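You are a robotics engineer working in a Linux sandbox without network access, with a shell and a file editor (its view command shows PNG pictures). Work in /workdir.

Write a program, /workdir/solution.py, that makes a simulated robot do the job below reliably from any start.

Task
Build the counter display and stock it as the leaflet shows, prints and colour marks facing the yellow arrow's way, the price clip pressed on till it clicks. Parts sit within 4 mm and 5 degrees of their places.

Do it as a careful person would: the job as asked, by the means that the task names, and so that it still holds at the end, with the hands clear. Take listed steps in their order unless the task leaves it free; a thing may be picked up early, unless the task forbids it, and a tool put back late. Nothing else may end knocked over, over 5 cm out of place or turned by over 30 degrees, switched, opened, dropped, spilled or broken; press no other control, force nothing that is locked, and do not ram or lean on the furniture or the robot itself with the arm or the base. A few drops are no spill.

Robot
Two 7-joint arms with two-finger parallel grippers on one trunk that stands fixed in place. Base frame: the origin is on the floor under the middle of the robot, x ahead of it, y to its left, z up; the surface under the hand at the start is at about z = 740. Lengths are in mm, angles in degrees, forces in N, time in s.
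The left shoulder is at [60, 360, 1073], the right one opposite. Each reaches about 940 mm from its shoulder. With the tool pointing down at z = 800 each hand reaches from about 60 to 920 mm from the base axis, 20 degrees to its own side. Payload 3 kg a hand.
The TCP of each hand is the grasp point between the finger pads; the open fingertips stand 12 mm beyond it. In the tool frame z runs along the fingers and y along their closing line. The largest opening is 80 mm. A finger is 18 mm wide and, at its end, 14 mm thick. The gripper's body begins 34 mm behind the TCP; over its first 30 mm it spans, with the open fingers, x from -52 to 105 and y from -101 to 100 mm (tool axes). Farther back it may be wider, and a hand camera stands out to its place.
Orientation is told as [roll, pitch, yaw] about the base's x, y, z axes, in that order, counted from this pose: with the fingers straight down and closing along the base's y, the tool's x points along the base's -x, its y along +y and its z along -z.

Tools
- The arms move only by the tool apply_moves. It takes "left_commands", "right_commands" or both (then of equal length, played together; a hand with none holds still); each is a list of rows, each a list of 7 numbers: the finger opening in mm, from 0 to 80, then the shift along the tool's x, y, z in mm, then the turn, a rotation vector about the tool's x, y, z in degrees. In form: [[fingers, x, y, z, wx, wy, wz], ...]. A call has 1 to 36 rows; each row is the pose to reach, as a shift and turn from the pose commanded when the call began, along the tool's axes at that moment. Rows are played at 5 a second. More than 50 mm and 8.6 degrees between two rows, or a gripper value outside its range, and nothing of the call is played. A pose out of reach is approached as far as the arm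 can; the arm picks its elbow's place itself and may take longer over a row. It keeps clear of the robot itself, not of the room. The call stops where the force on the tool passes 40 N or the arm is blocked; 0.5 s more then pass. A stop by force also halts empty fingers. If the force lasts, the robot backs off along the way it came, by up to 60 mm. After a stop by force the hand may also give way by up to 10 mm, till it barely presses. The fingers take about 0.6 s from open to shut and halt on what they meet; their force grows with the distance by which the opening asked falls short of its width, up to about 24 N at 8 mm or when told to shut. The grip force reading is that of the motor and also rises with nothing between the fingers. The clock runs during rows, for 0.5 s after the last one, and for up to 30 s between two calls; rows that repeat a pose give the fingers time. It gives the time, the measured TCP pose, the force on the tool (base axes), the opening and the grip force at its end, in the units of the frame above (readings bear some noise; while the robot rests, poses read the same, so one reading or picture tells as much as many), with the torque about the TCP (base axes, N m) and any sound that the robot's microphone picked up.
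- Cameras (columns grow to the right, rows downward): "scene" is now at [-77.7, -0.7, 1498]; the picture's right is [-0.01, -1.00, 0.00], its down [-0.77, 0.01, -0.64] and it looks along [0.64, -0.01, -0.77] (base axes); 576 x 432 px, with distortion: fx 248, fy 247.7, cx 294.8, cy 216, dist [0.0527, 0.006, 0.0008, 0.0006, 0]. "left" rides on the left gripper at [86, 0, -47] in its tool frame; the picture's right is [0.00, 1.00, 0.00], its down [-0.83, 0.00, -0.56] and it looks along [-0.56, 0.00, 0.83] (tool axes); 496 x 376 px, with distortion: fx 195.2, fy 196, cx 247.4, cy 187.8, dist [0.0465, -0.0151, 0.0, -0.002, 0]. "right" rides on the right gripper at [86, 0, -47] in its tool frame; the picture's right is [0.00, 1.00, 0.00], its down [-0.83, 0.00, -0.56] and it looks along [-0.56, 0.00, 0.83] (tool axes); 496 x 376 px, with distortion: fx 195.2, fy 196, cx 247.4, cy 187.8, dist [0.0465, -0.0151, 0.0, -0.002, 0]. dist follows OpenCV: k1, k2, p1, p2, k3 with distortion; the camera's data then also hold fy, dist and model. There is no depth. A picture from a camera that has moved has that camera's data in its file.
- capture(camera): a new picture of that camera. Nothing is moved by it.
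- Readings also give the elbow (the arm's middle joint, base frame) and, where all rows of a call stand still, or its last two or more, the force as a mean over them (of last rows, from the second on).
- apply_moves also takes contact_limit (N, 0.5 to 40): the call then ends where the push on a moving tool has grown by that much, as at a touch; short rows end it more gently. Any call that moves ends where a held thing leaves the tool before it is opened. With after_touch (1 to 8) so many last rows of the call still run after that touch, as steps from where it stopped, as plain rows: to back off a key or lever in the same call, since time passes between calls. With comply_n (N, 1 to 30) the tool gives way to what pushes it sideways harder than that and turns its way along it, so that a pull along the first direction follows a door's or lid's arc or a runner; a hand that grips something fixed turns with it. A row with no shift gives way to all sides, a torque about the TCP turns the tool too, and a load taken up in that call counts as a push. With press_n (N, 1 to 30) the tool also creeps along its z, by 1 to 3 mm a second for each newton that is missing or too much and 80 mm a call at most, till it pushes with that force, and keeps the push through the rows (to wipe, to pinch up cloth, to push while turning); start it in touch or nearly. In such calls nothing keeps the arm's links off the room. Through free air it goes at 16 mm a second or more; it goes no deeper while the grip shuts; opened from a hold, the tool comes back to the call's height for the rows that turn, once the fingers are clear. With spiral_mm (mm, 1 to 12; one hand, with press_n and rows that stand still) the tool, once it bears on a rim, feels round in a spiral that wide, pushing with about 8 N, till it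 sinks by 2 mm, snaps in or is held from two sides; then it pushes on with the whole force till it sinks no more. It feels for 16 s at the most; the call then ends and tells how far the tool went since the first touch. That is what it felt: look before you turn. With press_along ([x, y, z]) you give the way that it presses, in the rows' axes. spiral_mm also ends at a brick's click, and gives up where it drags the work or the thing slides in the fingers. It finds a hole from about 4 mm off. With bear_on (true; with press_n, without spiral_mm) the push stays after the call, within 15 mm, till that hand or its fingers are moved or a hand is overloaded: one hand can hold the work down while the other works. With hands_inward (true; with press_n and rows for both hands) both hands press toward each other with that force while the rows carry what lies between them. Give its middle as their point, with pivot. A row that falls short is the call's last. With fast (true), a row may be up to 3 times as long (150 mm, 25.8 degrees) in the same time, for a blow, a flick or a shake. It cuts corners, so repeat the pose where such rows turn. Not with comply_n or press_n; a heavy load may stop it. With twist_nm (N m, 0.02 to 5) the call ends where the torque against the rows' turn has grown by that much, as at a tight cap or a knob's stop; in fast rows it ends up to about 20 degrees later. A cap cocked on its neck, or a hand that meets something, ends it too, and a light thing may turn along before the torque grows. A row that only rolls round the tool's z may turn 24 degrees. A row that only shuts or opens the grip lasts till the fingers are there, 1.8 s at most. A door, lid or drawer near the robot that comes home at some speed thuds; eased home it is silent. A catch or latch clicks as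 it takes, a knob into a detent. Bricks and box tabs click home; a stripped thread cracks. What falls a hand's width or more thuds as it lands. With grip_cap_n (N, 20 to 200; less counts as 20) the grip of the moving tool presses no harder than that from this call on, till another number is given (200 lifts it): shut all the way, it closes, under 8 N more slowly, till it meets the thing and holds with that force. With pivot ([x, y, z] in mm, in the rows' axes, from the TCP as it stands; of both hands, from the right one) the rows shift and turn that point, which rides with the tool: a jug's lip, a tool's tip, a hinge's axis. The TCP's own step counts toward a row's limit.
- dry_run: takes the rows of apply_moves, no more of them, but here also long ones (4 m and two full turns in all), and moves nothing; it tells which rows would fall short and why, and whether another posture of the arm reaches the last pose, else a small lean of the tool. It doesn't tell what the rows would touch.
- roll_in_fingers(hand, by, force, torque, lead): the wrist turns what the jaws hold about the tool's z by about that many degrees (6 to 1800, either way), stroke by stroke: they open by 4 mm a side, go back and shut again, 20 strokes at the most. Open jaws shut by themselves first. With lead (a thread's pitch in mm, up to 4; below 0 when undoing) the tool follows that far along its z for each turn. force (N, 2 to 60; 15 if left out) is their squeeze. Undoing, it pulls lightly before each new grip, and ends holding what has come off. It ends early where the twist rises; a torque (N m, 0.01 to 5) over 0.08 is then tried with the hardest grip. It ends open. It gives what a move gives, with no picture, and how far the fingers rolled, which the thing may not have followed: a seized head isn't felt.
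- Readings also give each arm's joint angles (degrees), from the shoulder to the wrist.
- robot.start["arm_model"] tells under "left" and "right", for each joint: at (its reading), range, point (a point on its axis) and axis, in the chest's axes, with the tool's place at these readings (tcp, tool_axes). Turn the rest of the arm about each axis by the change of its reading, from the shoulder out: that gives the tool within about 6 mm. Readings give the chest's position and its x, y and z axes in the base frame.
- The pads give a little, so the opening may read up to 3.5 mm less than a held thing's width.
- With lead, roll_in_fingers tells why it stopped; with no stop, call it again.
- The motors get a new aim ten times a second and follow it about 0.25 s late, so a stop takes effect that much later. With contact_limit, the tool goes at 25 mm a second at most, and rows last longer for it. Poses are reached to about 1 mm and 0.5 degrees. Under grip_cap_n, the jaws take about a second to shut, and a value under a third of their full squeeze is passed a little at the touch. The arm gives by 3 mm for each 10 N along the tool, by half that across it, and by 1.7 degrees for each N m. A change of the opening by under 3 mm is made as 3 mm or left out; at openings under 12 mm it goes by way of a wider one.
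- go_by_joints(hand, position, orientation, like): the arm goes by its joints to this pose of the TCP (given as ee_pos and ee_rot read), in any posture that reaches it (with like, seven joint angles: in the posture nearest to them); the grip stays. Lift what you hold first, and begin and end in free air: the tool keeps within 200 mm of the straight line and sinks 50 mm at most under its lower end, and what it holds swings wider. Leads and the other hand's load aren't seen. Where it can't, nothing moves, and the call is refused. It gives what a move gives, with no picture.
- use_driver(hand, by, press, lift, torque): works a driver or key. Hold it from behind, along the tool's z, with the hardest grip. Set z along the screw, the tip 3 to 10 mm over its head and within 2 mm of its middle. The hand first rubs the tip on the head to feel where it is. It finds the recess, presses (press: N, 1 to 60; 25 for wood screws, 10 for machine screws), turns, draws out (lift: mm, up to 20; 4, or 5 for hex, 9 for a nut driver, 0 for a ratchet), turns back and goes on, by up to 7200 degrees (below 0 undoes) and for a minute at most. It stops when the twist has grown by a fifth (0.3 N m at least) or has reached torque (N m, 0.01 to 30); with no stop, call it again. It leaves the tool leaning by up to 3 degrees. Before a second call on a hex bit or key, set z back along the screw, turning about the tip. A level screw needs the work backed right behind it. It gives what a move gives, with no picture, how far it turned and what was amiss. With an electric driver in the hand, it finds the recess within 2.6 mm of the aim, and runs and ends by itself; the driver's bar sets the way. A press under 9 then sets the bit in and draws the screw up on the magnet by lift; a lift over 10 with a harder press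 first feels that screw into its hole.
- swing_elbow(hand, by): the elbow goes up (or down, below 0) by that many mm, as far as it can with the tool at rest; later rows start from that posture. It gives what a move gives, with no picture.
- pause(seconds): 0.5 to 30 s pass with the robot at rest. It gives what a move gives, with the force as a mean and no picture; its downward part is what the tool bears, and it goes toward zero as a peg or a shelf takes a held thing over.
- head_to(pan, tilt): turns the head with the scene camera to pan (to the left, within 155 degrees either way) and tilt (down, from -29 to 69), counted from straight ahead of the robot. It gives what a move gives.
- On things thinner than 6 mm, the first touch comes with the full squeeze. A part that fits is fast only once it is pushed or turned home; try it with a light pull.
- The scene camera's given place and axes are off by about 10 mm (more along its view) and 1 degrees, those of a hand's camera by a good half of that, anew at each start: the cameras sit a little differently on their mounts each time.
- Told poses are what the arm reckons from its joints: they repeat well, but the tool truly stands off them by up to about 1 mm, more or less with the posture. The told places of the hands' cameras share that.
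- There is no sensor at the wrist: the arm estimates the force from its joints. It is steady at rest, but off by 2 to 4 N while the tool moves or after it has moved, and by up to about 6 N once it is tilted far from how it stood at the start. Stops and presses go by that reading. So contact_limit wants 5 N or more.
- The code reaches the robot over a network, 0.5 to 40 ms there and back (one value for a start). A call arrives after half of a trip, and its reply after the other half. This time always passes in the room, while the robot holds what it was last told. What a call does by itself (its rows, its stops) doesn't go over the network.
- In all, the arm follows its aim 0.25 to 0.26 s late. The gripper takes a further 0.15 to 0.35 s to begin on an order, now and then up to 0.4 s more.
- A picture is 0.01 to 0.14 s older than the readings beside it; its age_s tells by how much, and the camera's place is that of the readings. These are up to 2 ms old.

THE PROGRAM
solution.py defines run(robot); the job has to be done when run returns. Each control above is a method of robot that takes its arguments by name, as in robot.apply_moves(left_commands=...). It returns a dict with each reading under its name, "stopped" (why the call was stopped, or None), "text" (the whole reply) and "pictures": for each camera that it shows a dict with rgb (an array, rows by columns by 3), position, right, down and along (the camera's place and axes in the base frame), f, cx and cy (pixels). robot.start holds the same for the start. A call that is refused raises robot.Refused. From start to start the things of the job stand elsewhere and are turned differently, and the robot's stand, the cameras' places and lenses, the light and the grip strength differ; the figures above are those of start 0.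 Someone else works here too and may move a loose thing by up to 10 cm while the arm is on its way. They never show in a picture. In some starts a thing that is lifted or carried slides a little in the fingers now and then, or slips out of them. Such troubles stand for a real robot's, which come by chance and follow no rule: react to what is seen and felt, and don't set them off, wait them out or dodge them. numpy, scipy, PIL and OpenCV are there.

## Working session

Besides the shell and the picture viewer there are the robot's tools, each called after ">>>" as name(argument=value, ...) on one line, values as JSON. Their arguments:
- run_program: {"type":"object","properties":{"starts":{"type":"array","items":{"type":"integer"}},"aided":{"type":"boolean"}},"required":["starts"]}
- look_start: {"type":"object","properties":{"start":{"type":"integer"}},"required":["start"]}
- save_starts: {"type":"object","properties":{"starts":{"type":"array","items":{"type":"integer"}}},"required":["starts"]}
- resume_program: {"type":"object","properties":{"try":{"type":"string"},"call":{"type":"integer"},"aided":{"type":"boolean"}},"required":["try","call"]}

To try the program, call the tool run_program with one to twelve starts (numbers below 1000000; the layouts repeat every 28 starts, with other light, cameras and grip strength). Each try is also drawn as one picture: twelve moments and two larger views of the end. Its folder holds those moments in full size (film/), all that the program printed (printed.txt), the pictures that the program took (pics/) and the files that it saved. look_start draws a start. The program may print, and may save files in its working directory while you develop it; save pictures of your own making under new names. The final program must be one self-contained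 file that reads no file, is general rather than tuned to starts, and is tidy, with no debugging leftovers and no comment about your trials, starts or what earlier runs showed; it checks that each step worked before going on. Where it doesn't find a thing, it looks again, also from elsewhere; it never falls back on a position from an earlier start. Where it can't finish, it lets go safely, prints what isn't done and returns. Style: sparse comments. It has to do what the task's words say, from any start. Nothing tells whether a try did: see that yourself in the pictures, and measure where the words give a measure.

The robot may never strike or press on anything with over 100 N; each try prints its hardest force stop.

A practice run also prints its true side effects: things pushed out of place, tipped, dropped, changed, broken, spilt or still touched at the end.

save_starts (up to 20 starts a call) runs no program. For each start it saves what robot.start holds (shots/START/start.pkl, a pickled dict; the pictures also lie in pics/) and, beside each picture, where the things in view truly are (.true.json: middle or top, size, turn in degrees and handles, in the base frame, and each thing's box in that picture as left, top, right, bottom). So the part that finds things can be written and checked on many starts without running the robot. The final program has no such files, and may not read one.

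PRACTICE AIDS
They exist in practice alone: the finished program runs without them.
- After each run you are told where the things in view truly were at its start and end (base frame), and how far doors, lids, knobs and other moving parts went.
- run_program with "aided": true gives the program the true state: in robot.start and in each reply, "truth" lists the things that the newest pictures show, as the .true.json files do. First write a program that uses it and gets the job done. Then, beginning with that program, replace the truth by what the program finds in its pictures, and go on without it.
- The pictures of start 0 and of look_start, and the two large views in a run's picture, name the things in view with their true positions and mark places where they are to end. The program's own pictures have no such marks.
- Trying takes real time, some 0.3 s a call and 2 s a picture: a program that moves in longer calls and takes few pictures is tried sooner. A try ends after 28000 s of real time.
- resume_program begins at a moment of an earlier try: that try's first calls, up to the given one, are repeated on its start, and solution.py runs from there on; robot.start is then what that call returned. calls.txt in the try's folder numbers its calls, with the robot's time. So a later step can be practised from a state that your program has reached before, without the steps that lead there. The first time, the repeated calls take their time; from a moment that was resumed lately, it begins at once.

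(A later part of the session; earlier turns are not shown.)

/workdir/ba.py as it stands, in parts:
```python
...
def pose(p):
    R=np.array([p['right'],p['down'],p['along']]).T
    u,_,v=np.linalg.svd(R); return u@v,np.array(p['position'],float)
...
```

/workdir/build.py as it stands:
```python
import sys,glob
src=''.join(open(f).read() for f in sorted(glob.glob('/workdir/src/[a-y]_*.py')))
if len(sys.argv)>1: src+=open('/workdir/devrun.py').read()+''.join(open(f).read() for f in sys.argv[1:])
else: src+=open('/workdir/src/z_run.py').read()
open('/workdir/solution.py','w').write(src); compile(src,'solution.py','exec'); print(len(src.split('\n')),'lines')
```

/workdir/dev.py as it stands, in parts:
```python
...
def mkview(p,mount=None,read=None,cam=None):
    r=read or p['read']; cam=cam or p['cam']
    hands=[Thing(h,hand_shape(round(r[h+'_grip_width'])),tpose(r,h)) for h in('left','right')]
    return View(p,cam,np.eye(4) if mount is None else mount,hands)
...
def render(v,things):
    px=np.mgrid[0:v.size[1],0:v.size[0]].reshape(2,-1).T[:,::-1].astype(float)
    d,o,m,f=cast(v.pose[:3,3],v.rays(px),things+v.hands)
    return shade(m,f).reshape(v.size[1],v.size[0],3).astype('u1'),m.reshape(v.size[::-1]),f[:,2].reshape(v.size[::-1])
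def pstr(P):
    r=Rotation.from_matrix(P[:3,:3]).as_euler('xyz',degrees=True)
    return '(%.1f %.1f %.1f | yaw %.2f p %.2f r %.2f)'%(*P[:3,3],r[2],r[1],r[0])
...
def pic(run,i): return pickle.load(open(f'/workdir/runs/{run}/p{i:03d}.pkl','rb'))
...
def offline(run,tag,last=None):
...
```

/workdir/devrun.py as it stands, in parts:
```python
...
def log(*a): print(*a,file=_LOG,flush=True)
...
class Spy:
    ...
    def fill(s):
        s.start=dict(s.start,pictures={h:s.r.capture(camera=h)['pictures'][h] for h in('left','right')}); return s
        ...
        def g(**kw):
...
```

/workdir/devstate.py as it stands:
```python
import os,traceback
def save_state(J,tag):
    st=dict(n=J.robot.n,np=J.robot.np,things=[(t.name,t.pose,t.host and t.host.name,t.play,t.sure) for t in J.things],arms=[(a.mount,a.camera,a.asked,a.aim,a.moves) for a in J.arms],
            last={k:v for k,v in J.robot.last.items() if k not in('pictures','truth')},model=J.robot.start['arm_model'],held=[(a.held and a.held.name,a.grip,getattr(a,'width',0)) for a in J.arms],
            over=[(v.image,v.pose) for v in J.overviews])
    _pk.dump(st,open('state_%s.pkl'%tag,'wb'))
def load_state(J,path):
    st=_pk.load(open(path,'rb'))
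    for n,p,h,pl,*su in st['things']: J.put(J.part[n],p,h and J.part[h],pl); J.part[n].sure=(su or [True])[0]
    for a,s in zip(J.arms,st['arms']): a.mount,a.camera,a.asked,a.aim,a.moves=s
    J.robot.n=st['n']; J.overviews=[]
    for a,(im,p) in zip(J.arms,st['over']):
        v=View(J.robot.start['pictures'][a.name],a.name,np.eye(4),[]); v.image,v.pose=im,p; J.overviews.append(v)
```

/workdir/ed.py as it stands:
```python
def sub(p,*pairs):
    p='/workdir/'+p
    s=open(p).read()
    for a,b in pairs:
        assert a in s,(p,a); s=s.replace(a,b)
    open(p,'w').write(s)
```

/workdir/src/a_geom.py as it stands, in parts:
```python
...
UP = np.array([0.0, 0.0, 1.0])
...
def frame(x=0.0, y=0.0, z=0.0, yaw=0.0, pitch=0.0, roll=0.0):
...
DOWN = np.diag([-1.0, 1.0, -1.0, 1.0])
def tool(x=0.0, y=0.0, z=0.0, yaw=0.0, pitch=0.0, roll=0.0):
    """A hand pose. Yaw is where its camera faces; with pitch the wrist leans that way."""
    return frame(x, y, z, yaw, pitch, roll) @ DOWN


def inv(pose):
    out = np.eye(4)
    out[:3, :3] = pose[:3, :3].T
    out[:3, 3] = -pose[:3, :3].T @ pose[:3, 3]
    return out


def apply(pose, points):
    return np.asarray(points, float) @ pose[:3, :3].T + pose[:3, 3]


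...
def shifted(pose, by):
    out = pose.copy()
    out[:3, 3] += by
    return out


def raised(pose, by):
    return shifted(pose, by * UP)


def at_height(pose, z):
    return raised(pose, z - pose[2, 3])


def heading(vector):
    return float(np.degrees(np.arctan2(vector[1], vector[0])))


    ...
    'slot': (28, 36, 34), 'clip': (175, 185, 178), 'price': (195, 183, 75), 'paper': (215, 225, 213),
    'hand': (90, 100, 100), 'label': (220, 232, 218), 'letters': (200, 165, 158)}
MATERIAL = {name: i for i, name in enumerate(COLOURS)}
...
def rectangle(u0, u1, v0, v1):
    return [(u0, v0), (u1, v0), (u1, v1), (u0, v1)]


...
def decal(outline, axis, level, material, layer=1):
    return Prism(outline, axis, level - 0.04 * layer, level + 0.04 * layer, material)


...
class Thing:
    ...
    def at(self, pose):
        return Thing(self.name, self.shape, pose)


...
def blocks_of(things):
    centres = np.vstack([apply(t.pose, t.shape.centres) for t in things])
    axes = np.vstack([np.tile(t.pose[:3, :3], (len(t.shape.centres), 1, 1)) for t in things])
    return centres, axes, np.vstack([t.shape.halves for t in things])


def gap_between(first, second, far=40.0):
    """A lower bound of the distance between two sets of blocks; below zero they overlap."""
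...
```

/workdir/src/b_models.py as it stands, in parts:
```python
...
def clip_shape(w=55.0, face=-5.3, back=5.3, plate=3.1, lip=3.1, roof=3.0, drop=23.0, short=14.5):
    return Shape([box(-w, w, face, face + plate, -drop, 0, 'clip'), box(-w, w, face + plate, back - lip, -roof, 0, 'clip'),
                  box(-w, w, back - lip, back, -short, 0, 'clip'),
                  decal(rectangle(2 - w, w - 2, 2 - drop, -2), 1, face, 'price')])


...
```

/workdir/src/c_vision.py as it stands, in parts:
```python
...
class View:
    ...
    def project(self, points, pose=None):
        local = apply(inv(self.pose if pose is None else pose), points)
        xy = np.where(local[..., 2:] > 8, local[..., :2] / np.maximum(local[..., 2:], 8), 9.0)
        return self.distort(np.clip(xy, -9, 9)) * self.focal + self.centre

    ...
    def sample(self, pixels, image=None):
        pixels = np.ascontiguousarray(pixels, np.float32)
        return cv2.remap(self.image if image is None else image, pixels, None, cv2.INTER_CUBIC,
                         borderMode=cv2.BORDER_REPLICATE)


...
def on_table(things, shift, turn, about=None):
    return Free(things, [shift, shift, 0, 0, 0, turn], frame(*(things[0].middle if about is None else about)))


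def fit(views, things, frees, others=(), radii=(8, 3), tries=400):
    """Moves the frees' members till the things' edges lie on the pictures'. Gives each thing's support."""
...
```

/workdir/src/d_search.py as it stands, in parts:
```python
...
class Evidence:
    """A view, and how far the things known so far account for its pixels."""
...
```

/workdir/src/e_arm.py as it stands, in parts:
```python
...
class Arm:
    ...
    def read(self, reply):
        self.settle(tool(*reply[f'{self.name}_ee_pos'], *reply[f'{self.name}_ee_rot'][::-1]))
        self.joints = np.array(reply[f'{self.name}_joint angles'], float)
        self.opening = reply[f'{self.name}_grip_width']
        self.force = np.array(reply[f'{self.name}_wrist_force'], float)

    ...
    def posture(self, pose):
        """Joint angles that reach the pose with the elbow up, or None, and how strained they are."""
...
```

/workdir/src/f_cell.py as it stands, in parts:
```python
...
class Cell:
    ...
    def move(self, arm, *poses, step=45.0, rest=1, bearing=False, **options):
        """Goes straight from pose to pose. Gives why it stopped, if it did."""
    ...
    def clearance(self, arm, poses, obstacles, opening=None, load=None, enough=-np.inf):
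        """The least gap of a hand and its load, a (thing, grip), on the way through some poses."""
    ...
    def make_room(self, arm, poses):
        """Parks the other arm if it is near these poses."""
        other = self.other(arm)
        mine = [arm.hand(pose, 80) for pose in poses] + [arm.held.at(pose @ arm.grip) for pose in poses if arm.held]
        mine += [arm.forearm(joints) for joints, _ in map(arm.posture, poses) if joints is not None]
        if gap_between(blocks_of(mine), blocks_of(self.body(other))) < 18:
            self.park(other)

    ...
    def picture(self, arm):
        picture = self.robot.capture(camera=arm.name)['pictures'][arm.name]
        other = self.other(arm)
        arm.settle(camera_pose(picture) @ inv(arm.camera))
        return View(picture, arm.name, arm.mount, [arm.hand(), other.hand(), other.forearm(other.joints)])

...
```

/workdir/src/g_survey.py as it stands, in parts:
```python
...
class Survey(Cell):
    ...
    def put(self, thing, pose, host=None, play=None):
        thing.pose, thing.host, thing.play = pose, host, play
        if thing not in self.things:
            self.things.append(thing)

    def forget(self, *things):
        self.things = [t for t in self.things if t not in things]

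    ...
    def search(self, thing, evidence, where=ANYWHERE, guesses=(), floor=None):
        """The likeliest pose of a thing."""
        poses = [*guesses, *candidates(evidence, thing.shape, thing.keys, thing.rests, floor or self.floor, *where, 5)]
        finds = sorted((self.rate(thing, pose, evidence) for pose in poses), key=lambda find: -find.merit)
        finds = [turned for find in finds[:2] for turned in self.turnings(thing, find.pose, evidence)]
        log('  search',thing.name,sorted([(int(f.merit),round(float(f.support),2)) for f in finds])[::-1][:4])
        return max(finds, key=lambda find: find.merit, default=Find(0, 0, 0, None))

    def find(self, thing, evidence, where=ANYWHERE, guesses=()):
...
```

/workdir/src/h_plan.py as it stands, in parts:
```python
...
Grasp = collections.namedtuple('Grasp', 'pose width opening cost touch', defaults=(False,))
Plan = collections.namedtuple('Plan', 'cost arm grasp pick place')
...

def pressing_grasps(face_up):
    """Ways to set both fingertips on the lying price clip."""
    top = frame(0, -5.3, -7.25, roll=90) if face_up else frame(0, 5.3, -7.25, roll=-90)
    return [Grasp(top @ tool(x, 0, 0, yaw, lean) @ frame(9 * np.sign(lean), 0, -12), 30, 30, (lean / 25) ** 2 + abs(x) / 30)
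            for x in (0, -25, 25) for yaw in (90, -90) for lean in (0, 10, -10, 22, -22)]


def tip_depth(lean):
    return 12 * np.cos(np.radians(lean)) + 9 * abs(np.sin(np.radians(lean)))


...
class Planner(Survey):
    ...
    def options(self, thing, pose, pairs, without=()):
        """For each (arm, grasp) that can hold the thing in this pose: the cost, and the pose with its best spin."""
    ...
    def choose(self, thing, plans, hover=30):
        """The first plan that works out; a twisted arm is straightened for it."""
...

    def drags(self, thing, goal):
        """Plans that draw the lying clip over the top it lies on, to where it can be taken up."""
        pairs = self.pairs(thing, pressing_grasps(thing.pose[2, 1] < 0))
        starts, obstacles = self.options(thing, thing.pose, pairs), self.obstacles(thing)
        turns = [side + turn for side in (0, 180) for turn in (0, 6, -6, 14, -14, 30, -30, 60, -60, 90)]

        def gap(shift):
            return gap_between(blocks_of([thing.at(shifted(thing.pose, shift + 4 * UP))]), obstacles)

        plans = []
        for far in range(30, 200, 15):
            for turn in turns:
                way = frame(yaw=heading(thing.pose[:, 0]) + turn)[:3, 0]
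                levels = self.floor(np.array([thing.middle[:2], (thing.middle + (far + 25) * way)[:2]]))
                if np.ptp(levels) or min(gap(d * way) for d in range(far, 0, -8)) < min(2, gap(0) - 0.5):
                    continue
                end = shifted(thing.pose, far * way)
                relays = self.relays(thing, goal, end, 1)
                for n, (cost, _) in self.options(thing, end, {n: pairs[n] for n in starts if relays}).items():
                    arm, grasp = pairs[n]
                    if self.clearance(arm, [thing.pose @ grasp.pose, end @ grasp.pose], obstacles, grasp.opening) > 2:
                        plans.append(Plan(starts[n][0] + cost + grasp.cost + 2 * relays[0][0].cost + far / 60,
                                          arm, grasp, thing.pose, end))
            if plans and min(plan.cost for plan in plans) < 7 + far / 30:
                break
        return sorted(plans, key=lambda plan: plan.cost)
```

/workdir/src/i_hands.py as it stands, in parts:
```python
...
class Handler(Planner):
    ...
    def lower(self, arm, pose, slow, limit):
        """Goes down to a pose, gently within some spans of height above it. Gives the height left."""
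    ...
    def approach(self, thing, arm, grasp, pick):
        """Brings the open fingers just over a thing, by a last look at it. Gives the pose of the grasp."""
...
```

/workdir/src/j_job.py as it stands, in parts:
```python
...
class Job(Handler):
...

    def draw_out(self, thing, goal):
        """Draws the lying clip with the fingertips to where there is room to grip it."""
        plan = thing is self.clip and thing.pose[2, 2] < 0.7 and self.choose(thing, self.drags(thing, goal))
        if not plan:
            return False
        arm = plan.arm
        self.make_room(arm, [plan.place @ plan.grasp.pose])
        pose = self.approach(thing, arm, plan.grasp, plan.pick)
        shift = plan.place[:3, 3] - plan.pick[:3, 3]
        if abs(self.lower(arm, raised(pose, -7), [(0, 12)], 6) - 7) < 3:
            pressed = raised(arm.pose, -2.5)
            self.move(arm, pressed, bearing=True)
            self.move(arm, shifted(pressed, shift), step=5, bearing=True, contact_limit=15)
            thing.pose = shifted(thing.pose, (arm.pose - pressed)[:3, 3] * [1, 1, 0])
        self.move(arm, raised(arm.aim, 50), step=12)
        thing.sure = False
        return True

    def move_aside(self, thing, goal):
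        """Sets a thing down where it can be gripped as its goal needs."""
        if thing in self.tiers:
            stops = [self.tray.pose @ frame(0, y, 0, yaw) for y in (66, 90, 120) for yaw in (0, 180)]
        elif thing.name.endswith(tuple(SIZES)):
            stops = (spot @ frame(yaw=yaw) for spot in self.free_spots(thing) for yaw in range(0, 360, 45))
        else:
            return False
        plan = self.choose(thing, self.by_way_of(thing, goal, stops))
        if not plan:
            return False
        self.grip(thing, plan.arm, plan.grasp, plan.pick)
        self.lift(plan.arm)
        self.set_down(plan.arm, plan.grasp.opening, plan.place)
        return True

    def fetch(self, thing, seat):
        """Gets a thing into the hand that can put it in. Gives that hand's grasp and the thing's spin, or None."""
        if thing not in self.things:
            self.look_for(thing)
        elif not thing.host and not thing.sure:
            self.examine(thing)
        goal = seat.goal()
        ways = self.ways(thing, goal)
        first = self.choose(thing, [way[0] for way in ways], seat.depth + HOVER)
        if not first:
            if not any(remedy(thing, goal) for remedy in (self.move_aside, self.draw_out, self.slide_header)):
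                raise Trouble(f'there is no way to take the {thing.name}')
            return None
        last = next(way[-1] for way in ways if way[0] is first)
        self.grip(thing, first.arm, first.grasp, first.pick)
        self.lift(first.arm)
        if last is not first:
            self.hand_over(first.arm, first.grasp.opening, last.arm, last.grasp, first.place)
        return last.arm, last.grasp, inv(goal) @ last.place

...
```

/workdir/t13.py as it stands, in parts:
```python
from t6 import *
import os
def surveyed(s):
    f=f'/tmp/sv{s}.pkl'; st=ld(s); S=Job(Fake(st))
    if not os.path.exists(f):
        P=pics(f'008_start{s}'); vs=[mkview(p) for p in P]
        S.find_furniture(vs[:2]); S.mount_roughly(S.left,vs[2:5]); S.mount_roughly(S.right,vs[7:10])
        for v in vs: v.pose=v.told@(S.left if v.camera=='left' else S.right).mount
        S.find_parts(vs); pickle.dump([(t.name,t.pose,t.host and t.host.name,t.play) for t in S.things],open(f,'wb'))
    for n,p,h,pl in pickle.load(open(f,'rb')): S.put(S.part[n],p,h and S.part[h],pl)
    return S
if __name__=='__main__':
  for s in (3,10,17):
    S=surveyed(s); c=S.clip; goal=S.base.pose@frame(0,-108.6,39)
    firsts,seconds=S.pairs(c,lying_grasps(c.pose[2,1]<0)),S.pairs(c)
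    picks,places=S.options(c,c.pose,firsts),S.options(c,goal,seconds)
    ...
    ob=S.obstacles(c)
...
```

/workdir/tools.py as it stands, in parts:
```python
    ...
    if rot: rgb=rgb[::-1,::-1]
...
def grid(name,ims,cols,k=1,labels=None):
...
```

```bash
cd /workdir; python -c "
from dev import *
ims=[pic('022_start3',i)['rgb'][::-1,::-1] for i in (13,14,21,22)]+[pic('022_start17',i)['rgb'][::-1,::-1] for i in (16,17)]
grid('a',ims,3,1.05)"; grep -E "#(58|72|86) " runs/022_start3/log.txt | cut -c100-; grep -n "^72\|^58" runs/022_start3/calls.txt | cut -c1-400
```

```text
mit': 15} stopped in row 9 (left hand): the force on the tool changed 
imit': 15} stopped in row 3 (left hand): the force on the tool passed i
mit': 15} stopped in row 4 (left hand): the force on the tool changed 
58:58 92.0 s apply_moves
72:72 115.6 s apply_moves
```

View /workdir/v/a.png

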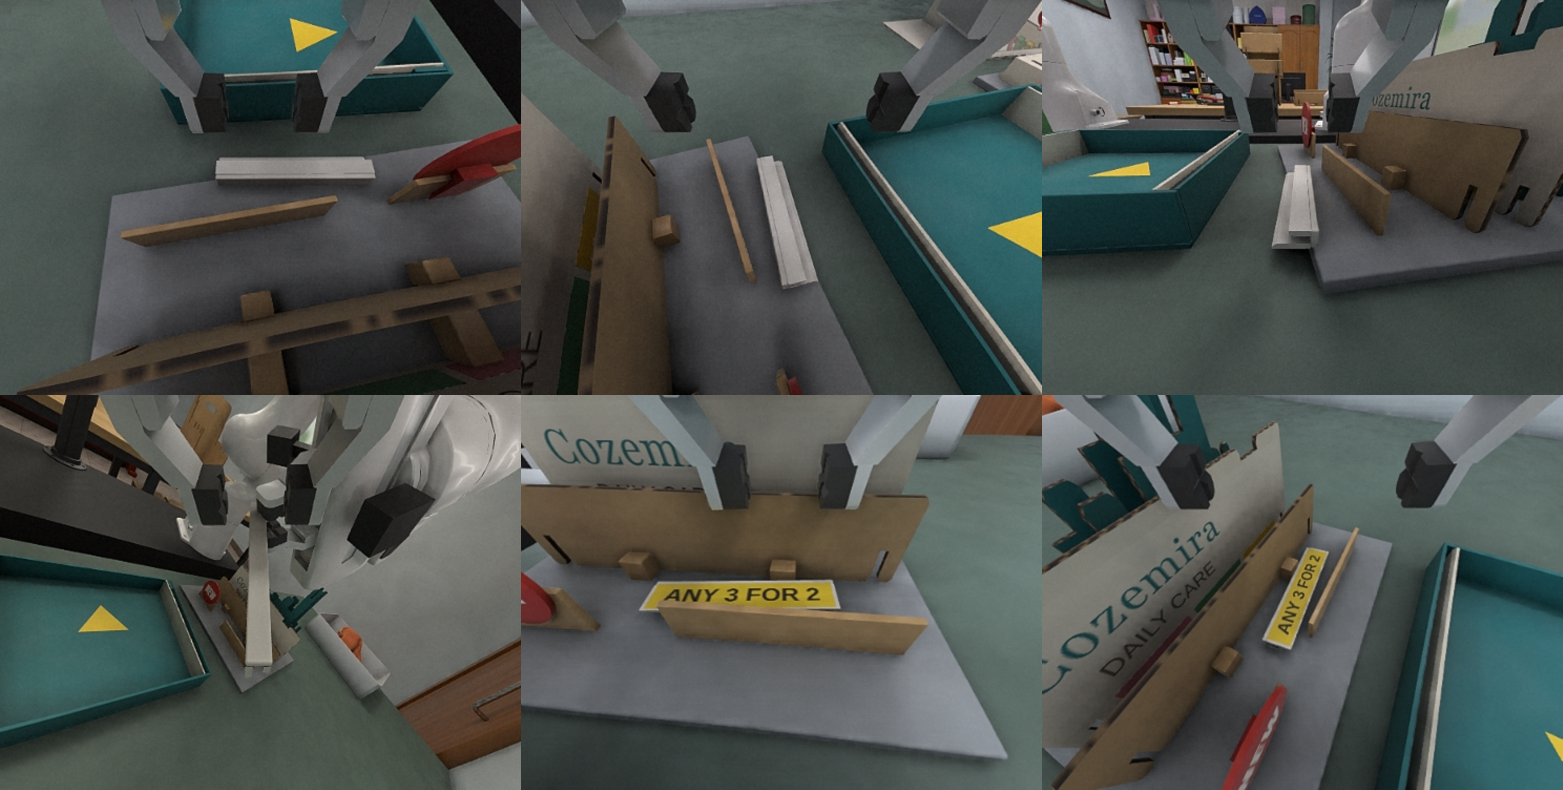

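```bash
cd /workdir; cat > t15.py <<'E'
from dev import *
J=offline('022_start17',0); c=J.clip
ims=[]
for i in (13,14,15,16):
    p=pic('022_start17',i); v=mkview(p,J.left.mount)
    fit([v],[c],[on_table([c],2,1)],J.things,(5,3))
    xs,zs=np.meshgrid(np.arange(-60,60,.2),np.arange(4,-27,-.2))
    ims.append(np.clip(v.sample(v.project(apply(c.pose@c.twins[1],np.stack([xs,0*xs-5.3,zs],-1)))),0,255).astype('u1'))
    px=v.project(c.corners); lo=np.maximum(px.min(0)-15,0).astype(int); hi=(px.max(0)+15).astype(int)
    if i<16: ims.append(cv2.resize(np.clip(v.image,0,255).astype('u1')[lo[1]:hi[1],lo[0]:hi[0]][::-1,::-1].copy(),None,fx=2.2,fy=2.2))
grid('a',ims,2,1)
d=ims[4].astype(float)[40:115,:,0]; print(ims[4][77,290],ims[4].reshape(-1,3)[ims[4][...,0].argmin()])
E
python t15.py
```

```text
[153 143  59] [5 1 0]
```

View /workdir/v/a.png

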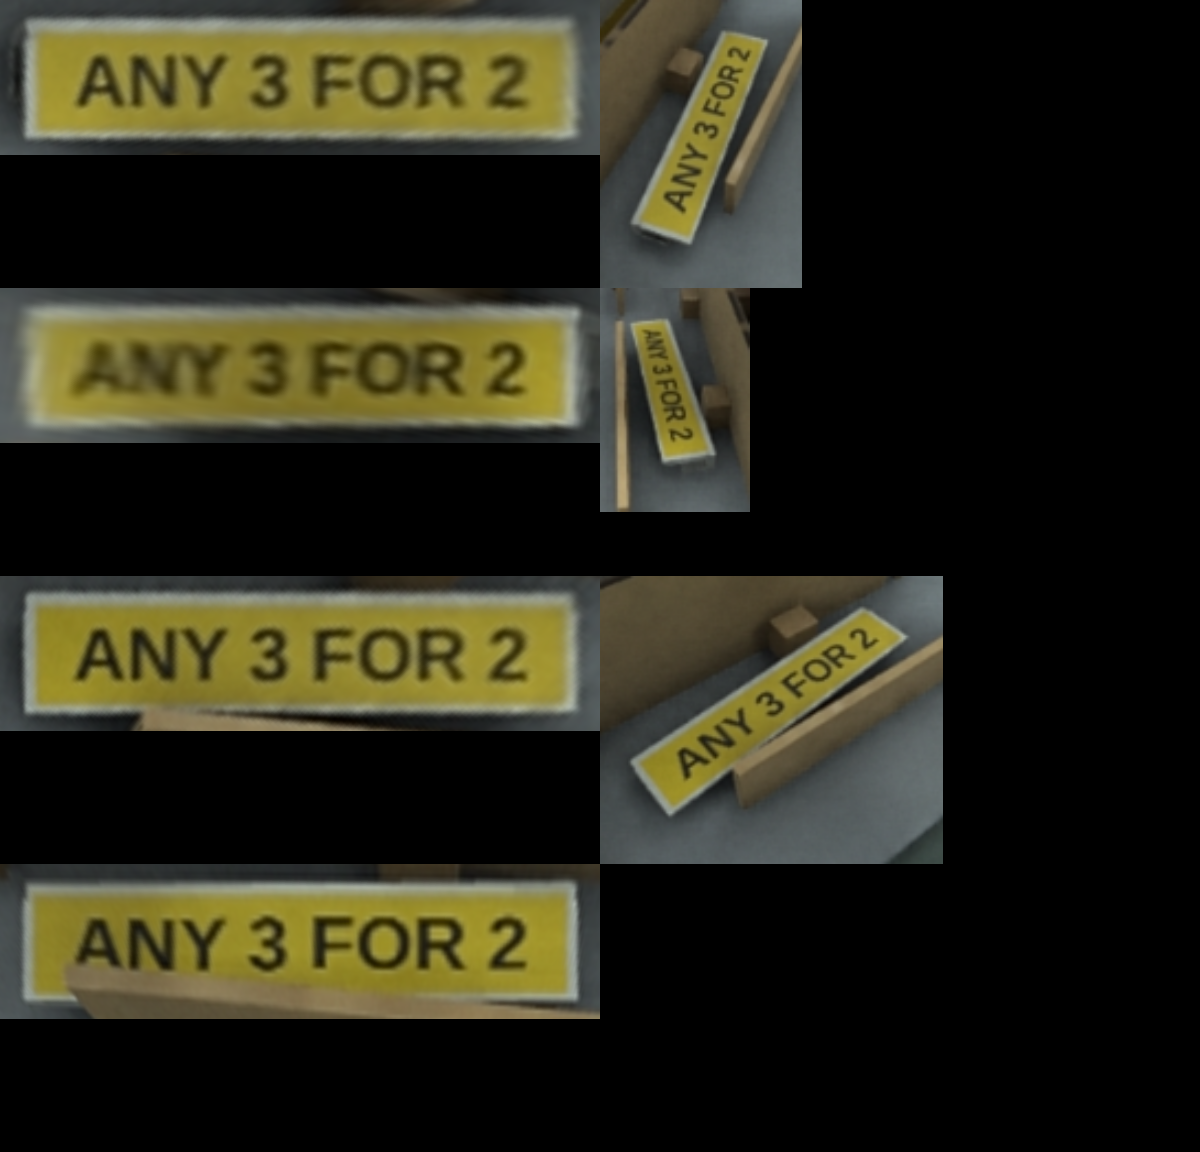

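```bash
cd /workdir; python - <<'E'
from ed import sub
import re
sub('src/a_geom.py',("'letters': (200, 165, 158)}","'letters': (200, 165, 158), 'ink': (62, 58, 24)}"))
sub('src/b_models.py',("""                  decal(rectangle(2 - w, w - 2, 2 - drop, -2), 1, face, 'price')])""",
"""                  decal(rectangle(2 - w, w - 2, 2 - drop, -2), 1, face, 'price'),
                  *(decal(rectangle(x - 1.1, x + 1.1, -16, -8), 1, face, 'ink', 2) for x in (-32.8, -26.0, 12.6, 24.2))])"""))
s=open('/workdir/src/h_plan.py').read()
a=s.index('def pressing_grasps'); b=s.index('def tip_depth')
s=s[:a]+'''def pushing_grasps(face_up, end):
    """Ways to set the shut fingers behind one end of the lying price clip."""
    floor = frame(73 * end, 5.3, -9, roll=90) if face_up else frame(73 * end, -5.3, -9, roll=-90)
    return [Grasp(floor @ tool(0, y, 7, yaw, lean) @ frame(0, 0, -8), 0, 0, (lean / 25) ** 2 + (y / 3) ** 2)
            for y in (0, -3, 3) for yaw in (90, -90) for lean in (0, 6, -6, 14, -14, 25, -25)]


'''+s[b:]
a=s.index('    def drags(')
s=s[:a]+'''    def pushes(self, thing, goal):
        """Plans that push the lying clip lengthwise, over the top it lies on, to where it can be taken up."""
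        obstacles, plans = self.obstacles(thing), []

        def gap(shift):
            return gap_between(blocks_of([thing.at(shifted(thing.pose, shift + 4 * UP))]), obstacles)

        for end in (-1, 1):
            pairs = self.pairs(thing, pushing_grasps(thing.pose[2, 1] < 0, end))
            starts = self.options(thing, thing.pose, pairs)
            for far, turn in itertools.product(range(30, 200, 15), (0, 4, -4)) if starts else []:
                way = frame(yaw=heading(-end * thing.pose[:, 0]) + turn)
                under = thing.middle + apply(way, [(0, 0, 0), (far + 25, 13, 0), (far + 25, -13, 0)])
                if (min((plan.cost for plan in plans), default=np.inf) < 5 + far / 25 or np.ptp(self.floor(under[:, :2]))
                        or min(gap(d * way[:3, 0]) for d in range(far, 0, -8)) < min(2, gap(0) - 0.5)):
                    continue
                last = shifted(thing.pose, far * way[:3, 0])
                relays = self.relays(thing, goal, last, 1)
                for n, (cost, _) in self.options(thing, last, {n: pairs[n] for n in starts if relays}).items():
                    arm, grasp = pairs[n]
                    if self.clearance(arm, [thing.pose @ grasp.pose, last @ grasp.pose], obstacles, 0) > 1.5:
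                        plans.append(Plan(starts[n][0] + cost + grasp.cost + 2 * relays[0][0].cost + far / 60 + abs(turn) / 4,
                                          arm, grasp, thing.pose, last))
        return sorted(plans, key=lambda plan: plan.cost)
'''
open('/workdir/src/h_plan.py','w').write(s)
s=open('/workdir/src/j_job.py').read()
a=s.index('    def draw_out'); b=s.index('    def move_aside')
s=s[:a]+'''    def push_out(self, thing, goal):
        """Pushes the lying clip to where there is room to grip it."""
        plan = thing is self.clip and thing.pose[2, 2] < 0.7 and self.choose(thing, self.pushes(thing, goal))
        if not plan:
            return False
        arm = plan.arm
        self.make_room(arm, [plan.place @ plan.grasp.pose])
        pose = self.approach(thing, arm, plan.grasp, plan.pick)
        shift = plan.place[:3, 3] - plan.pick[:3, 3]
        way = shift / np.linalg.norm(shift)
        if self.lower(arm, pose, [(0, 12)], 6) < 2.5:
            self.move(arm, shifted(pose, shift + 4 * way), step=5, contact_limit=10)
            thing.pose = shifted(thing.pose, way * max(0, (arm.pose - pose)[:3, 3] @ way - 4))
            self.move(arm, shifted(arm.aim, -3 * way), rest=0)
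        self.move(arm, raised(arm.aim, 50), step=12)
        thing.sure = False
        return True

'''+s[b:]
s=s.replace('self.draw_out','self.push_out')
open('/workdir/src/j_job.py','w').write(s)
E
cat > t14.py <<'E'
from t13 import *
J=offline('022_start17',0); c=J.clip; J.forget(c)
for i in (13,14,15,16):
    v=mkview(pic('022_start17',i),J.left.mount); J.find(c,[Evidence(v,J.things)],(c.middle,130),[c.pose]); print(LOG[-2:]); J.forget(c)
J.put(c,c.pose)
for s,S in ((3,surveyed(3)),(10,surveyed(10)),(17,J)):
    c=S.clip; goal=S.base.pose@frame(0,-108.6,39)
    t=time.time(); D=S.pushes(c,goal); print(s,len(D),'%.0fs'%(time.time()-t))
    for p in D[:2]: print('  %.1f'%p.cost,p.arm.name,pstr(p.pick@p.grasp.pose@DOWN),'to',pstr(inv(S.rack.pose)@p.place))
E
time python t14.py
```

```text
['  found clip 1940 0.54 0.70 (510.9 263.1 754.3 | yaw 10.55 p 0.00 r -90.00)', '  turns clip [1354, 1339]']
['  found clip 973 0.43 0.63 (511.4 262.0 754.3 | yaw 10.55 p 0.00 r -90.00)', '  turns clip [616, 604]']
['  found clip 2110 0.48 0.63 (510.8 263.3 754.3 | yaw 10.59 p 0.00 r -90.00)', '  turns clip [1779, 1754]']
['  found clip 2180 0.42 0.66 (510.5 263.0 754.3 | yaw 10.42 p 0.00 r -90.00)', '  turns clip [1896, 1810]']
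3 4 1s
  19.8 left (518.9 190.9 763.8 | yaw -93.43 p 14.00 r -0.00) to (-107.9 -102.4 5.3 | yaw 170.12 p 0.00 r 90.00)
  21.1 right (518.9 190.9 763.8 | yaw 86.57 p -14.00 r 0.00) to (-107.9 -102.4 5.3 | yaw 170.12 p 0.00 r 90.00)
10 289 42s
  17.9 right (219.3 274.8 755.0 | yaw 94.99 p 0.00 r 0.00) to (61.7 -175.8 -3.7 | yaw -5.03 p 0.00 r 90.00)
  18.1 right (219.3 274.8 755.0 | yaw 94.99 p 0.00 r 0.00) to (76.7 -177.1 -3.7 | yaw -5.03 p 0.00 r 90.00)
17 0 0s
real	0m45.883s
user	0m46.601s
sys	0m0.120s
```

```bash
cd /workdir; cat > t14.py <<'E'
from t13 import *
J=offline('022_start17',0); c=J.clip; J.forget(c)
v=mkview(pic('022_start17',15),J.left.mount); e=Evidence(v,J.things); J.find(c,[e],(c.middle,130),[c.pose]); 
px=v.project(c.corners); lo=np.maximum(px.min(0)-5,0).astype(int); hi=(px.max(0)+5).astype(int)
r=render(v,J.things)[0]
grid('a',[a[lo[1]:hi[1],lo[0]:hi[0]][::-1,::-1] for a in (r,np.clip(v.image,0,255).astype('u1'))],2,4)
for x in (-32.8,-26,12.6,24.2,32.8,-12.6): print(x,v.sample(v.project(apply(c.pose,[[x,-5.3,-12]]))[None],np.exp(e.logs)-15)[0,0])
for s,S in ((3,surveyed(3)),(10,surveyed(10)),(17,J)):
    c=S.clip; ob=S.obstacles(c); print(s)
    for end in(-1,1):
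        pairs=S.pairs(c,pushing_grasps(c.pose[2,1]<0,end))
        print([round(S.clearance(a,[c.pose@g.pose],ob,g.opening)) for a,g in list(pairs.values())[:42]])
        print({k:round(float(v[0]),1) for k,v in list(S.options(c,c.pose,pairs).items())[:12]},[round(a.posture(c.pose@g.pose)[1],1) for a,g in list(pairs.values())[:14]])
E
time python t14.py
```

```text
-32.8 [56.26 51.31 18.29]
-26 [61.14 55.53 22.81]
12.6 [71.08 64.65 25.41]
24.2 [74.49 69.38 33.12]
32.8 [149.54 138.95  58.41]
-12.6 [147.29 135.64  42.75]
3
[3, 3, -5, 4, -18, 4, -20, 3, 2, 3, 1, 4, -4, 4, 3, 3, -5, 3, -18, 3, -17, 3, 2, 3, 1, 3, -7, 3, 3, 4, -5, 5, -19, 5, -23, 3, 2, 4, 1, 5, -2, 4]
{0: 1.1, 1: 1.0, 3: 0.9, 5: 0.9, 7: 1.9, 8: 1.8, 9: 2.3, 11: 2.4, 13: 2.5, 14: 1.1, 15: 1.1, 17: 1.1} [0.1, 0.1, 0.1, 0.1, 0.2, 0.1, 0.4, 0.8, 0.3, 1.1, 0.2, 1.4, 0.4, 1.5]
[-13, -9, -16, -3, -25, 0, -29, -13, -16, -9, -17, -3, -16, 0, -14, -12, -18, -5, -28, 0, -27, -14, -15, -12, -16, -5, -15, 0, -10, -6, -16, 0, -22, 0, -32, -10, -16, -6, -18, 0, -18, 0]
{} [1.1, 0.9, 1.3, 0.7, 1.2, 0.5, 1.2, 1.8, 1.4, 2.0, 1.2, 2.0, 1.2, 1.9]
10
[3, 2, 2, 1, 1, -3, -1, 3, 2, 2, 1, 1, -1, -3, 3, 2, 2, 1, 1, -1, -1, 3, 2, 2, 1, 1, -1, -1, 3, 2, 2, 1, 1, -6, -1, 3, 2, 2, 1, 1, -1, -6]
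{42: 2.5, 43: 2.9, 44: 2.9, 49: 3.4, 50: 3.9, 51: 3.7, 56: 2.5, 57: 2.9, 58: 2.9, 63: 3.4, 64: 3.9, 65: 3.7} [inf, inf, inf, 4.5, inf, inf, inf, inf, 3.8, inf, inf, 4.9, inf, inf]
[3, 2, 2, 1, 1, -3, -1, 3, 2, -1, 1, -12, -1, -20, 3, 2, 2, 1, 1, -1, -1, 3, 2, 2, 1, -9, -1, -18, 3, 2, 2, 1, 1, -6, -1, 3, 2, -4, 1, -15, -1, -21]
{0: 4.9, 1: 3.9, 2: 4.7, 7: 3.7, 8: 3.6, 14: 4.9, 15: 3.8, 16: 4.7, 21: 3.7, 22: 3.6, 23: 4.0, 28: 4.9} [2.7, 2.3, 2.5, 1.5, 2.3, 1.4, 2.1, 2.0, 1.7, 2.2, 1.2, 1.5, 0.8, 1.5]
17
[-7, -6, -12, -13, -18, -26, -19, -11, -14, -16, -19, -24, -19, -26, -9, -5, -15, -10, -18, -25, -18, -9, -17, -17, -18, -25, -18, -25, -4, -9, -9, -14, -17, -26, -20, -14, -11, -17, -20, -24, -20, -26]
{} [1.3, 0.9, 1.4, 0.9, 1.6, 1.0, 1.8, 0.5, 0.4, 0.6, 0.3, 0.8, 0.2, 0.9]
[-7, -10, -3, -21, 1, -33, -17, -22, -17, -18, -10, -18, -7, -33, -4, -10, 0, -18, 1, -33, -16, -22, -15, -21, -13, -21, -6, -33, -7, -12, -5, -22, 0, -34, -18, -21, -18, -15, -7, -15, -8, -34]
{} [0.9, 0.5, 1.1, 0.2, 1.3, 0.3, 1.6, 0.0, 0.0, 0.1, 0.1, 0.1, 0.1, 0.3]
real	0m2.293s
user	0m2.945s
sys	0m0.141s
```

View /workdir/v/a.png

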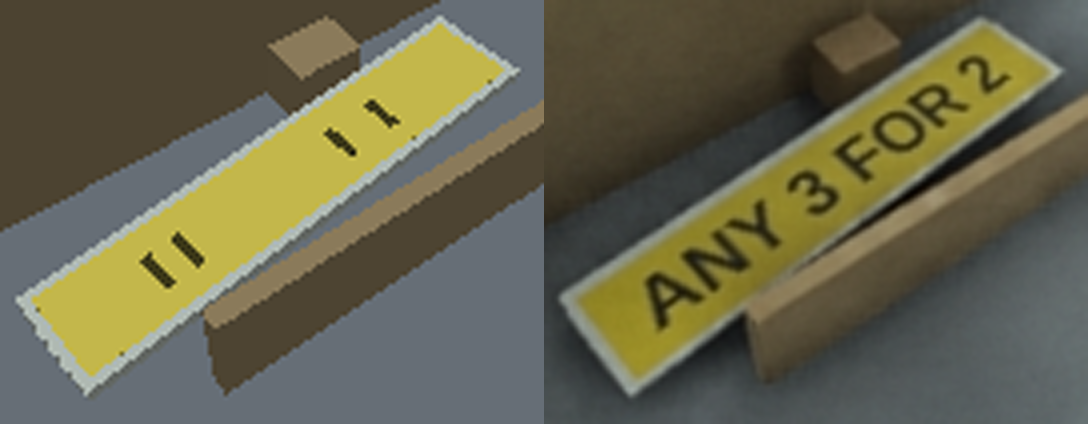

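```bash
cd /workdir; cat > x4.py <<'E'
def run(robot):
    J=Job(Spy(robot).fill()); load_state(J,'/workdir/runs/022_start3/state_0.pkl')
    a=J.left; a.aim=a.pose; a.moves=0; a.asked=30; c=J.clip; start=a.pose
    way=J.rack.pose[:3,0]
    def where():
        fit([J.picture(a)],[c],[on_table([c],12,4)],J.things,(25,8,3),800); log('clip',pstr(inv(J.rack.pose)@c.pose))
    where()
    for pre,far,kw in ((0.6,20,{}),(1.2,-20,{}),(1.2,20,dict(contact_limit=15)),(2.5,-20,{}),(0,20,dict(press_n=3)),(0,-20,dict(press_n=5)),(0.6,20,dict(contact_limit=15))):
        log('---',pre,far,kw)
        J.lower(a,at_height(a.aim,766),[(0,12)],5)
        p=raised(a.pose,-pre); J.move(a,p,bearing=True)
        st=J.move(a,shifted(p,far*way),step=4,bearing=True,**kw); log(st)
        a.aim=a.pose
        J.move(a,raised(a.aim,22),step=12); where()
E
python build.py devstate.py x4.py
```

```text
2194 lines
```

>>> resume_program(try="022_start3", call=55)

```text
start 3: the program ran to its end; ended at 132 s after 38 calls; force stops 0; side effects: none; picture: runs/023_start3/film.png
truly, at the start (base frame, mm): display base middle [432.0, 21.0, 758.0], turned -89.0 degrees; stepped wing middle [416.0, 392.0, 849.0], turned -83.0 degrees; stepped wing middle [420.0, 358.0, 849.0], turned -83.0 degrees; back brace middle [427.0, 288.0, 777.0], turned 7.0 degrees; header card middle [423.0, 323.0, 799.0], turned 7.0 degrees; round topper middle [354.0, 224.0, 785.0], turned 7.0 degrees; lip balm tier middle [512.0, -260.0, 762.0], turned -90.0 degrees; lip balm carton middle [318.0, -260.0, 785.0], turned -90.0 degrees; lip balm carton middle [318.0, -148.0, 785.0], turned -90.0 degrees; lip balm carton middle [364.0, -460.0, 751.0], turned 173.0 degrees; serum tier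 middle [578.0, -260.0, 762.0], turned -90.0 degrees; serum bottle middle [318.0, -316.0, 788.0], turned -90.0 degrees; serum bottle middle [376.0, -293.0, 788.0], turned -90.0 degrees; serum bottle middle [318.0, -204.0, 788.0], turned -90.0 degrees; cream tier middle [446.0, -260.0, 762.0], turned -90.0 degrees; cream carton middle [289.0, -433.0, 782.0], turned 84.0 degrees
truly, at the end (base frame, mm): display base middle [432.0, 21.0, 758.0], turned -89.0 degrees; stepped wing middle [416.0, 393.0, 849.0], turned -83.0 degrees; stepped wing middle [420.0, 358.0, 849.0], turned -83.0 degrees; back brace middle [427.0, 288.0, 777.0], turned 7.0 degrees; header card middle [423.0, 323.0, 799.0], turned 7.0 degrees; round topper middle [354.0, 224.0, 785.0], turned 7.0 degrees; lip balm tier middle [512.0, -260.0, 762.0], turned -90.0 degrees; lip balm carton middle [318.0, -260.0, 785.0], turned -90.0 degrees; lip balm carton middle [318.0, -148.0, 785.0], turned -90.0 degrees; lip balm carton middle [364.0, -460.0, 751.0], turned 173.0 degrees; serum tier middle [578.0, -260.0, 762.0], turned -90.0 degrees; serum bottle middle [318.0, -316.0, 788.0], turned -90.0 degrees; serum bottle middle [376.0, -293.0, 788.0], turned -90.0 degrees; serum bottle middle [318.0, -204.0, 788.0], turned -90.0 degrees; cream tier middle [446.0, -260.0, 762.0], turned -90.0 degrees; cream carton middle [289.0, -433.0, 782.0], turned 84.0 degrees
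```

```bash
cd /workdir; grep -v capture runs/023_start3/log.txt | sed -E 's/  +/ /g; s/\[-93[^]]*\] w [0-9.]+//' | cut -c1-150
```

```text
clip (11.6 -113.3 5.3 | 170.1 0.0 90.0)
--- 0.6 20 {}
#49 apply l t89 n15 [472.1, 209.0, 773.3]  F [1.3, 0.6, -1.2] {'contact_limit': 5} stopped in row 10 (left hand): the force on the tool changed
#50 apply l t90 n2 [472.2, 208.9, 773.2]  F [0.7, 1.2, 1.5] 
#51 apply l t92 n7 [491.9, 211.6, 773.5]  F [-0.1, -0.9, 4.4] 
None
#52 apply l t93 n3 [492.5, 211.4, 794.8]  F [0.3, -0.8, -0.6] 
clip (11.6 -110.7 5.3 | 170.2 0.0 90.0)
--- 1.2 -20 {}
#54 apply l t95 n13 [491.8, 211.4, 773.4]  F [1.0, -0.1, 0.1] {'contact_limit': 5} stopped in row 8 (left hand): the force on the tool changed 
#55 apply l t96 n2 [491.9, 211.3, 773.3]  F [0.7, 0.2, 2.7] 
#56 apply l t98 n7 [472.7, 208.6, 773.3]  F [2.2, 0.8, 2.7] 
None
#57 apply l t99 n3 [471.9, 209.3, 794.0]  F [2.1, -1.3, -0.6] 
clip (12.4 -114.7 5.3 | 169.6 0.0 90.0)
--- 1.2 20 {'contact_limit': 15}
#59 apply l t102 n16 [472.8, 209.2, 773.6]  F [0.7, -1.0, -0.5] {'contact_limit': 5} stopped in row 12 (left hand): the force on the tool changed
#60 apply l t103 n2 [472.8, 209.1, 773.5]  F [0.5, -0.7, 1.6] 
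#61 apply l t105 n7 [492.3, 211.3, 773.4]  F [-0.1, 0.1, 1.9] {'contact_limit': 15} 
None
#62 apply l t106 n3 [492.6, 211.7, 794.2]  F [0.7, -0.2, -0.4] 
clip (12.6 -111.8 5.3 | 169.5 0.0 90.0)
--- 2.5 -20 {}
#64 apply l t109 n16 [492.4, 211.5, 773.5]  F [1.3, -0.6, -0.8] {'contact_limit': 5} stopped in row 11 (left hand): the force on the tool changed
#65 apply l t110 n2 [492.4, 211.5, 773.3]  F [0.4, 0.3, 4.1] 
#66 apply l t112 n7 [474.5, 208.8, 773.4]  F [2.4, -0.4, 5.0] 
None
#67 apply l t113 n3 [472.2, 209.5, 792.6]  F [1.5, 0.4, -1.2] 
clip (10.1 -115.3 5.3 | 169.5 0.0 90.0)
--- 0 20 {'press_n': 3}
#69 apply l t115 n14 [472.5, 209.5, 773.5]  F [0.7, -1.2, 0.4] {'contact_limit': 5} stopped in row 10 (left hand): the force on the tool changed
#70 apply l t116 n2 [472.5, 209.5, 773.5]  F [0.8, -1.2, -0.6] 
#71 apply l t118 n7 [492.2, 211.8, 773.3]  F [-0.9, 0.1, 2.6] {'press_n': 3} 
None
#72 apply l t119 n3 [492.3, 212.2, 794.6]  F [1.1, -0.8, -0.9] 
clip (7.4 -111.3 5.3 | 169.5 0.0 90.0)
--- 0 -20 {'press_n': 5}
#74 apply l t122 n13 [491.9, 211.8, 773.5]  F [1.6, -0.7, -1.2] {'contact_limit': 5} stopped in row 8 (left hand): the force on the tool changed 
#75 apply l t122 n2 [491.9, 211.8, 773.5]  F [1.4, -0.7, -0.9] 
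#76 apply l t124 n7 [473.9, 209.7, 773.3]  F [4.0, 0.6, 5.9] {'press_n': 5} 
None
#77 apply l t126 n3 [472.3, 210.6, 792.2]  F [1.9, -0.8, 0.7] 
clip (14.1 -115.7 5.3 | 169.7 0.0 90.0)
--- 0.6 20 {'contact_limit': 15}
#79 apply l t128 n14 [473.0, 210.2, 773.6]  F [1.3, -0.1, 0.4] {'contact_limit': 5} stopped in row 11 (left hand): the force on the tool changed
#80 apply l t129 n2 [473.0, 210.2, 773.4]  F [1.1, 0.0, 2.5] 
#81 apply l t131 n7 [492.0, 212.3, 773.5]  F [-0.2, -3.2, 2.9] {'contact_limit': 15} 
None
#82 apply l t132 n3 [492.5, 212.5, 794.5]  F [1.5, -0.6, -0.7] 
clip (24.2 -114.1 5.3 | 169.7 0.0 90.0)
```

```bash
cd /workdir; cat > t15.py <<'E'
from dev import *
J=offline('022_start3',0); c=J.clip; J.forget(c); p0=c.pose
for i in range(8):
    v=mkview(pic('023_start3',i),J.left.mount); f=J.search(c,[Evidence(v,J.things)],(c.middle,130),[p0@frame(-20),p0@frame(-10),p0]); print(pstr(inv(J.rack.pose)@f.pose),'%.2f'%f.support)
E
python t15.py
```

```text
(11.6 -113.3 5.3 | yaw 170.14 p 0.00 r 90.00) 0.83
(23.5 -112.8 5.3 | yaw 170.23 p 0.00 r 90.00) 0.78
(12.4 -114.7 5.3 | yaw 169.60 p 0.00 r 90.00) 0.76
(28.6 -114.7 5.3 | yaw 169.62 p 0.00 r 90.00) 0.75
(10.2 -115.3 5.3 | yaw 169.52 p 0.00 r 90.00) 0.76
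(20.1 -121.1 -3.6 | yaw 169.58 p -0.00 r 90.00) 0.72
(14.1 -115.7 5.3 | yaw 169.68 p 0.00 r 90.00) 0.79
(32.7 -115.7 5.3 | yaw 169.75 p 0.00 r 90.00) 0.75
```

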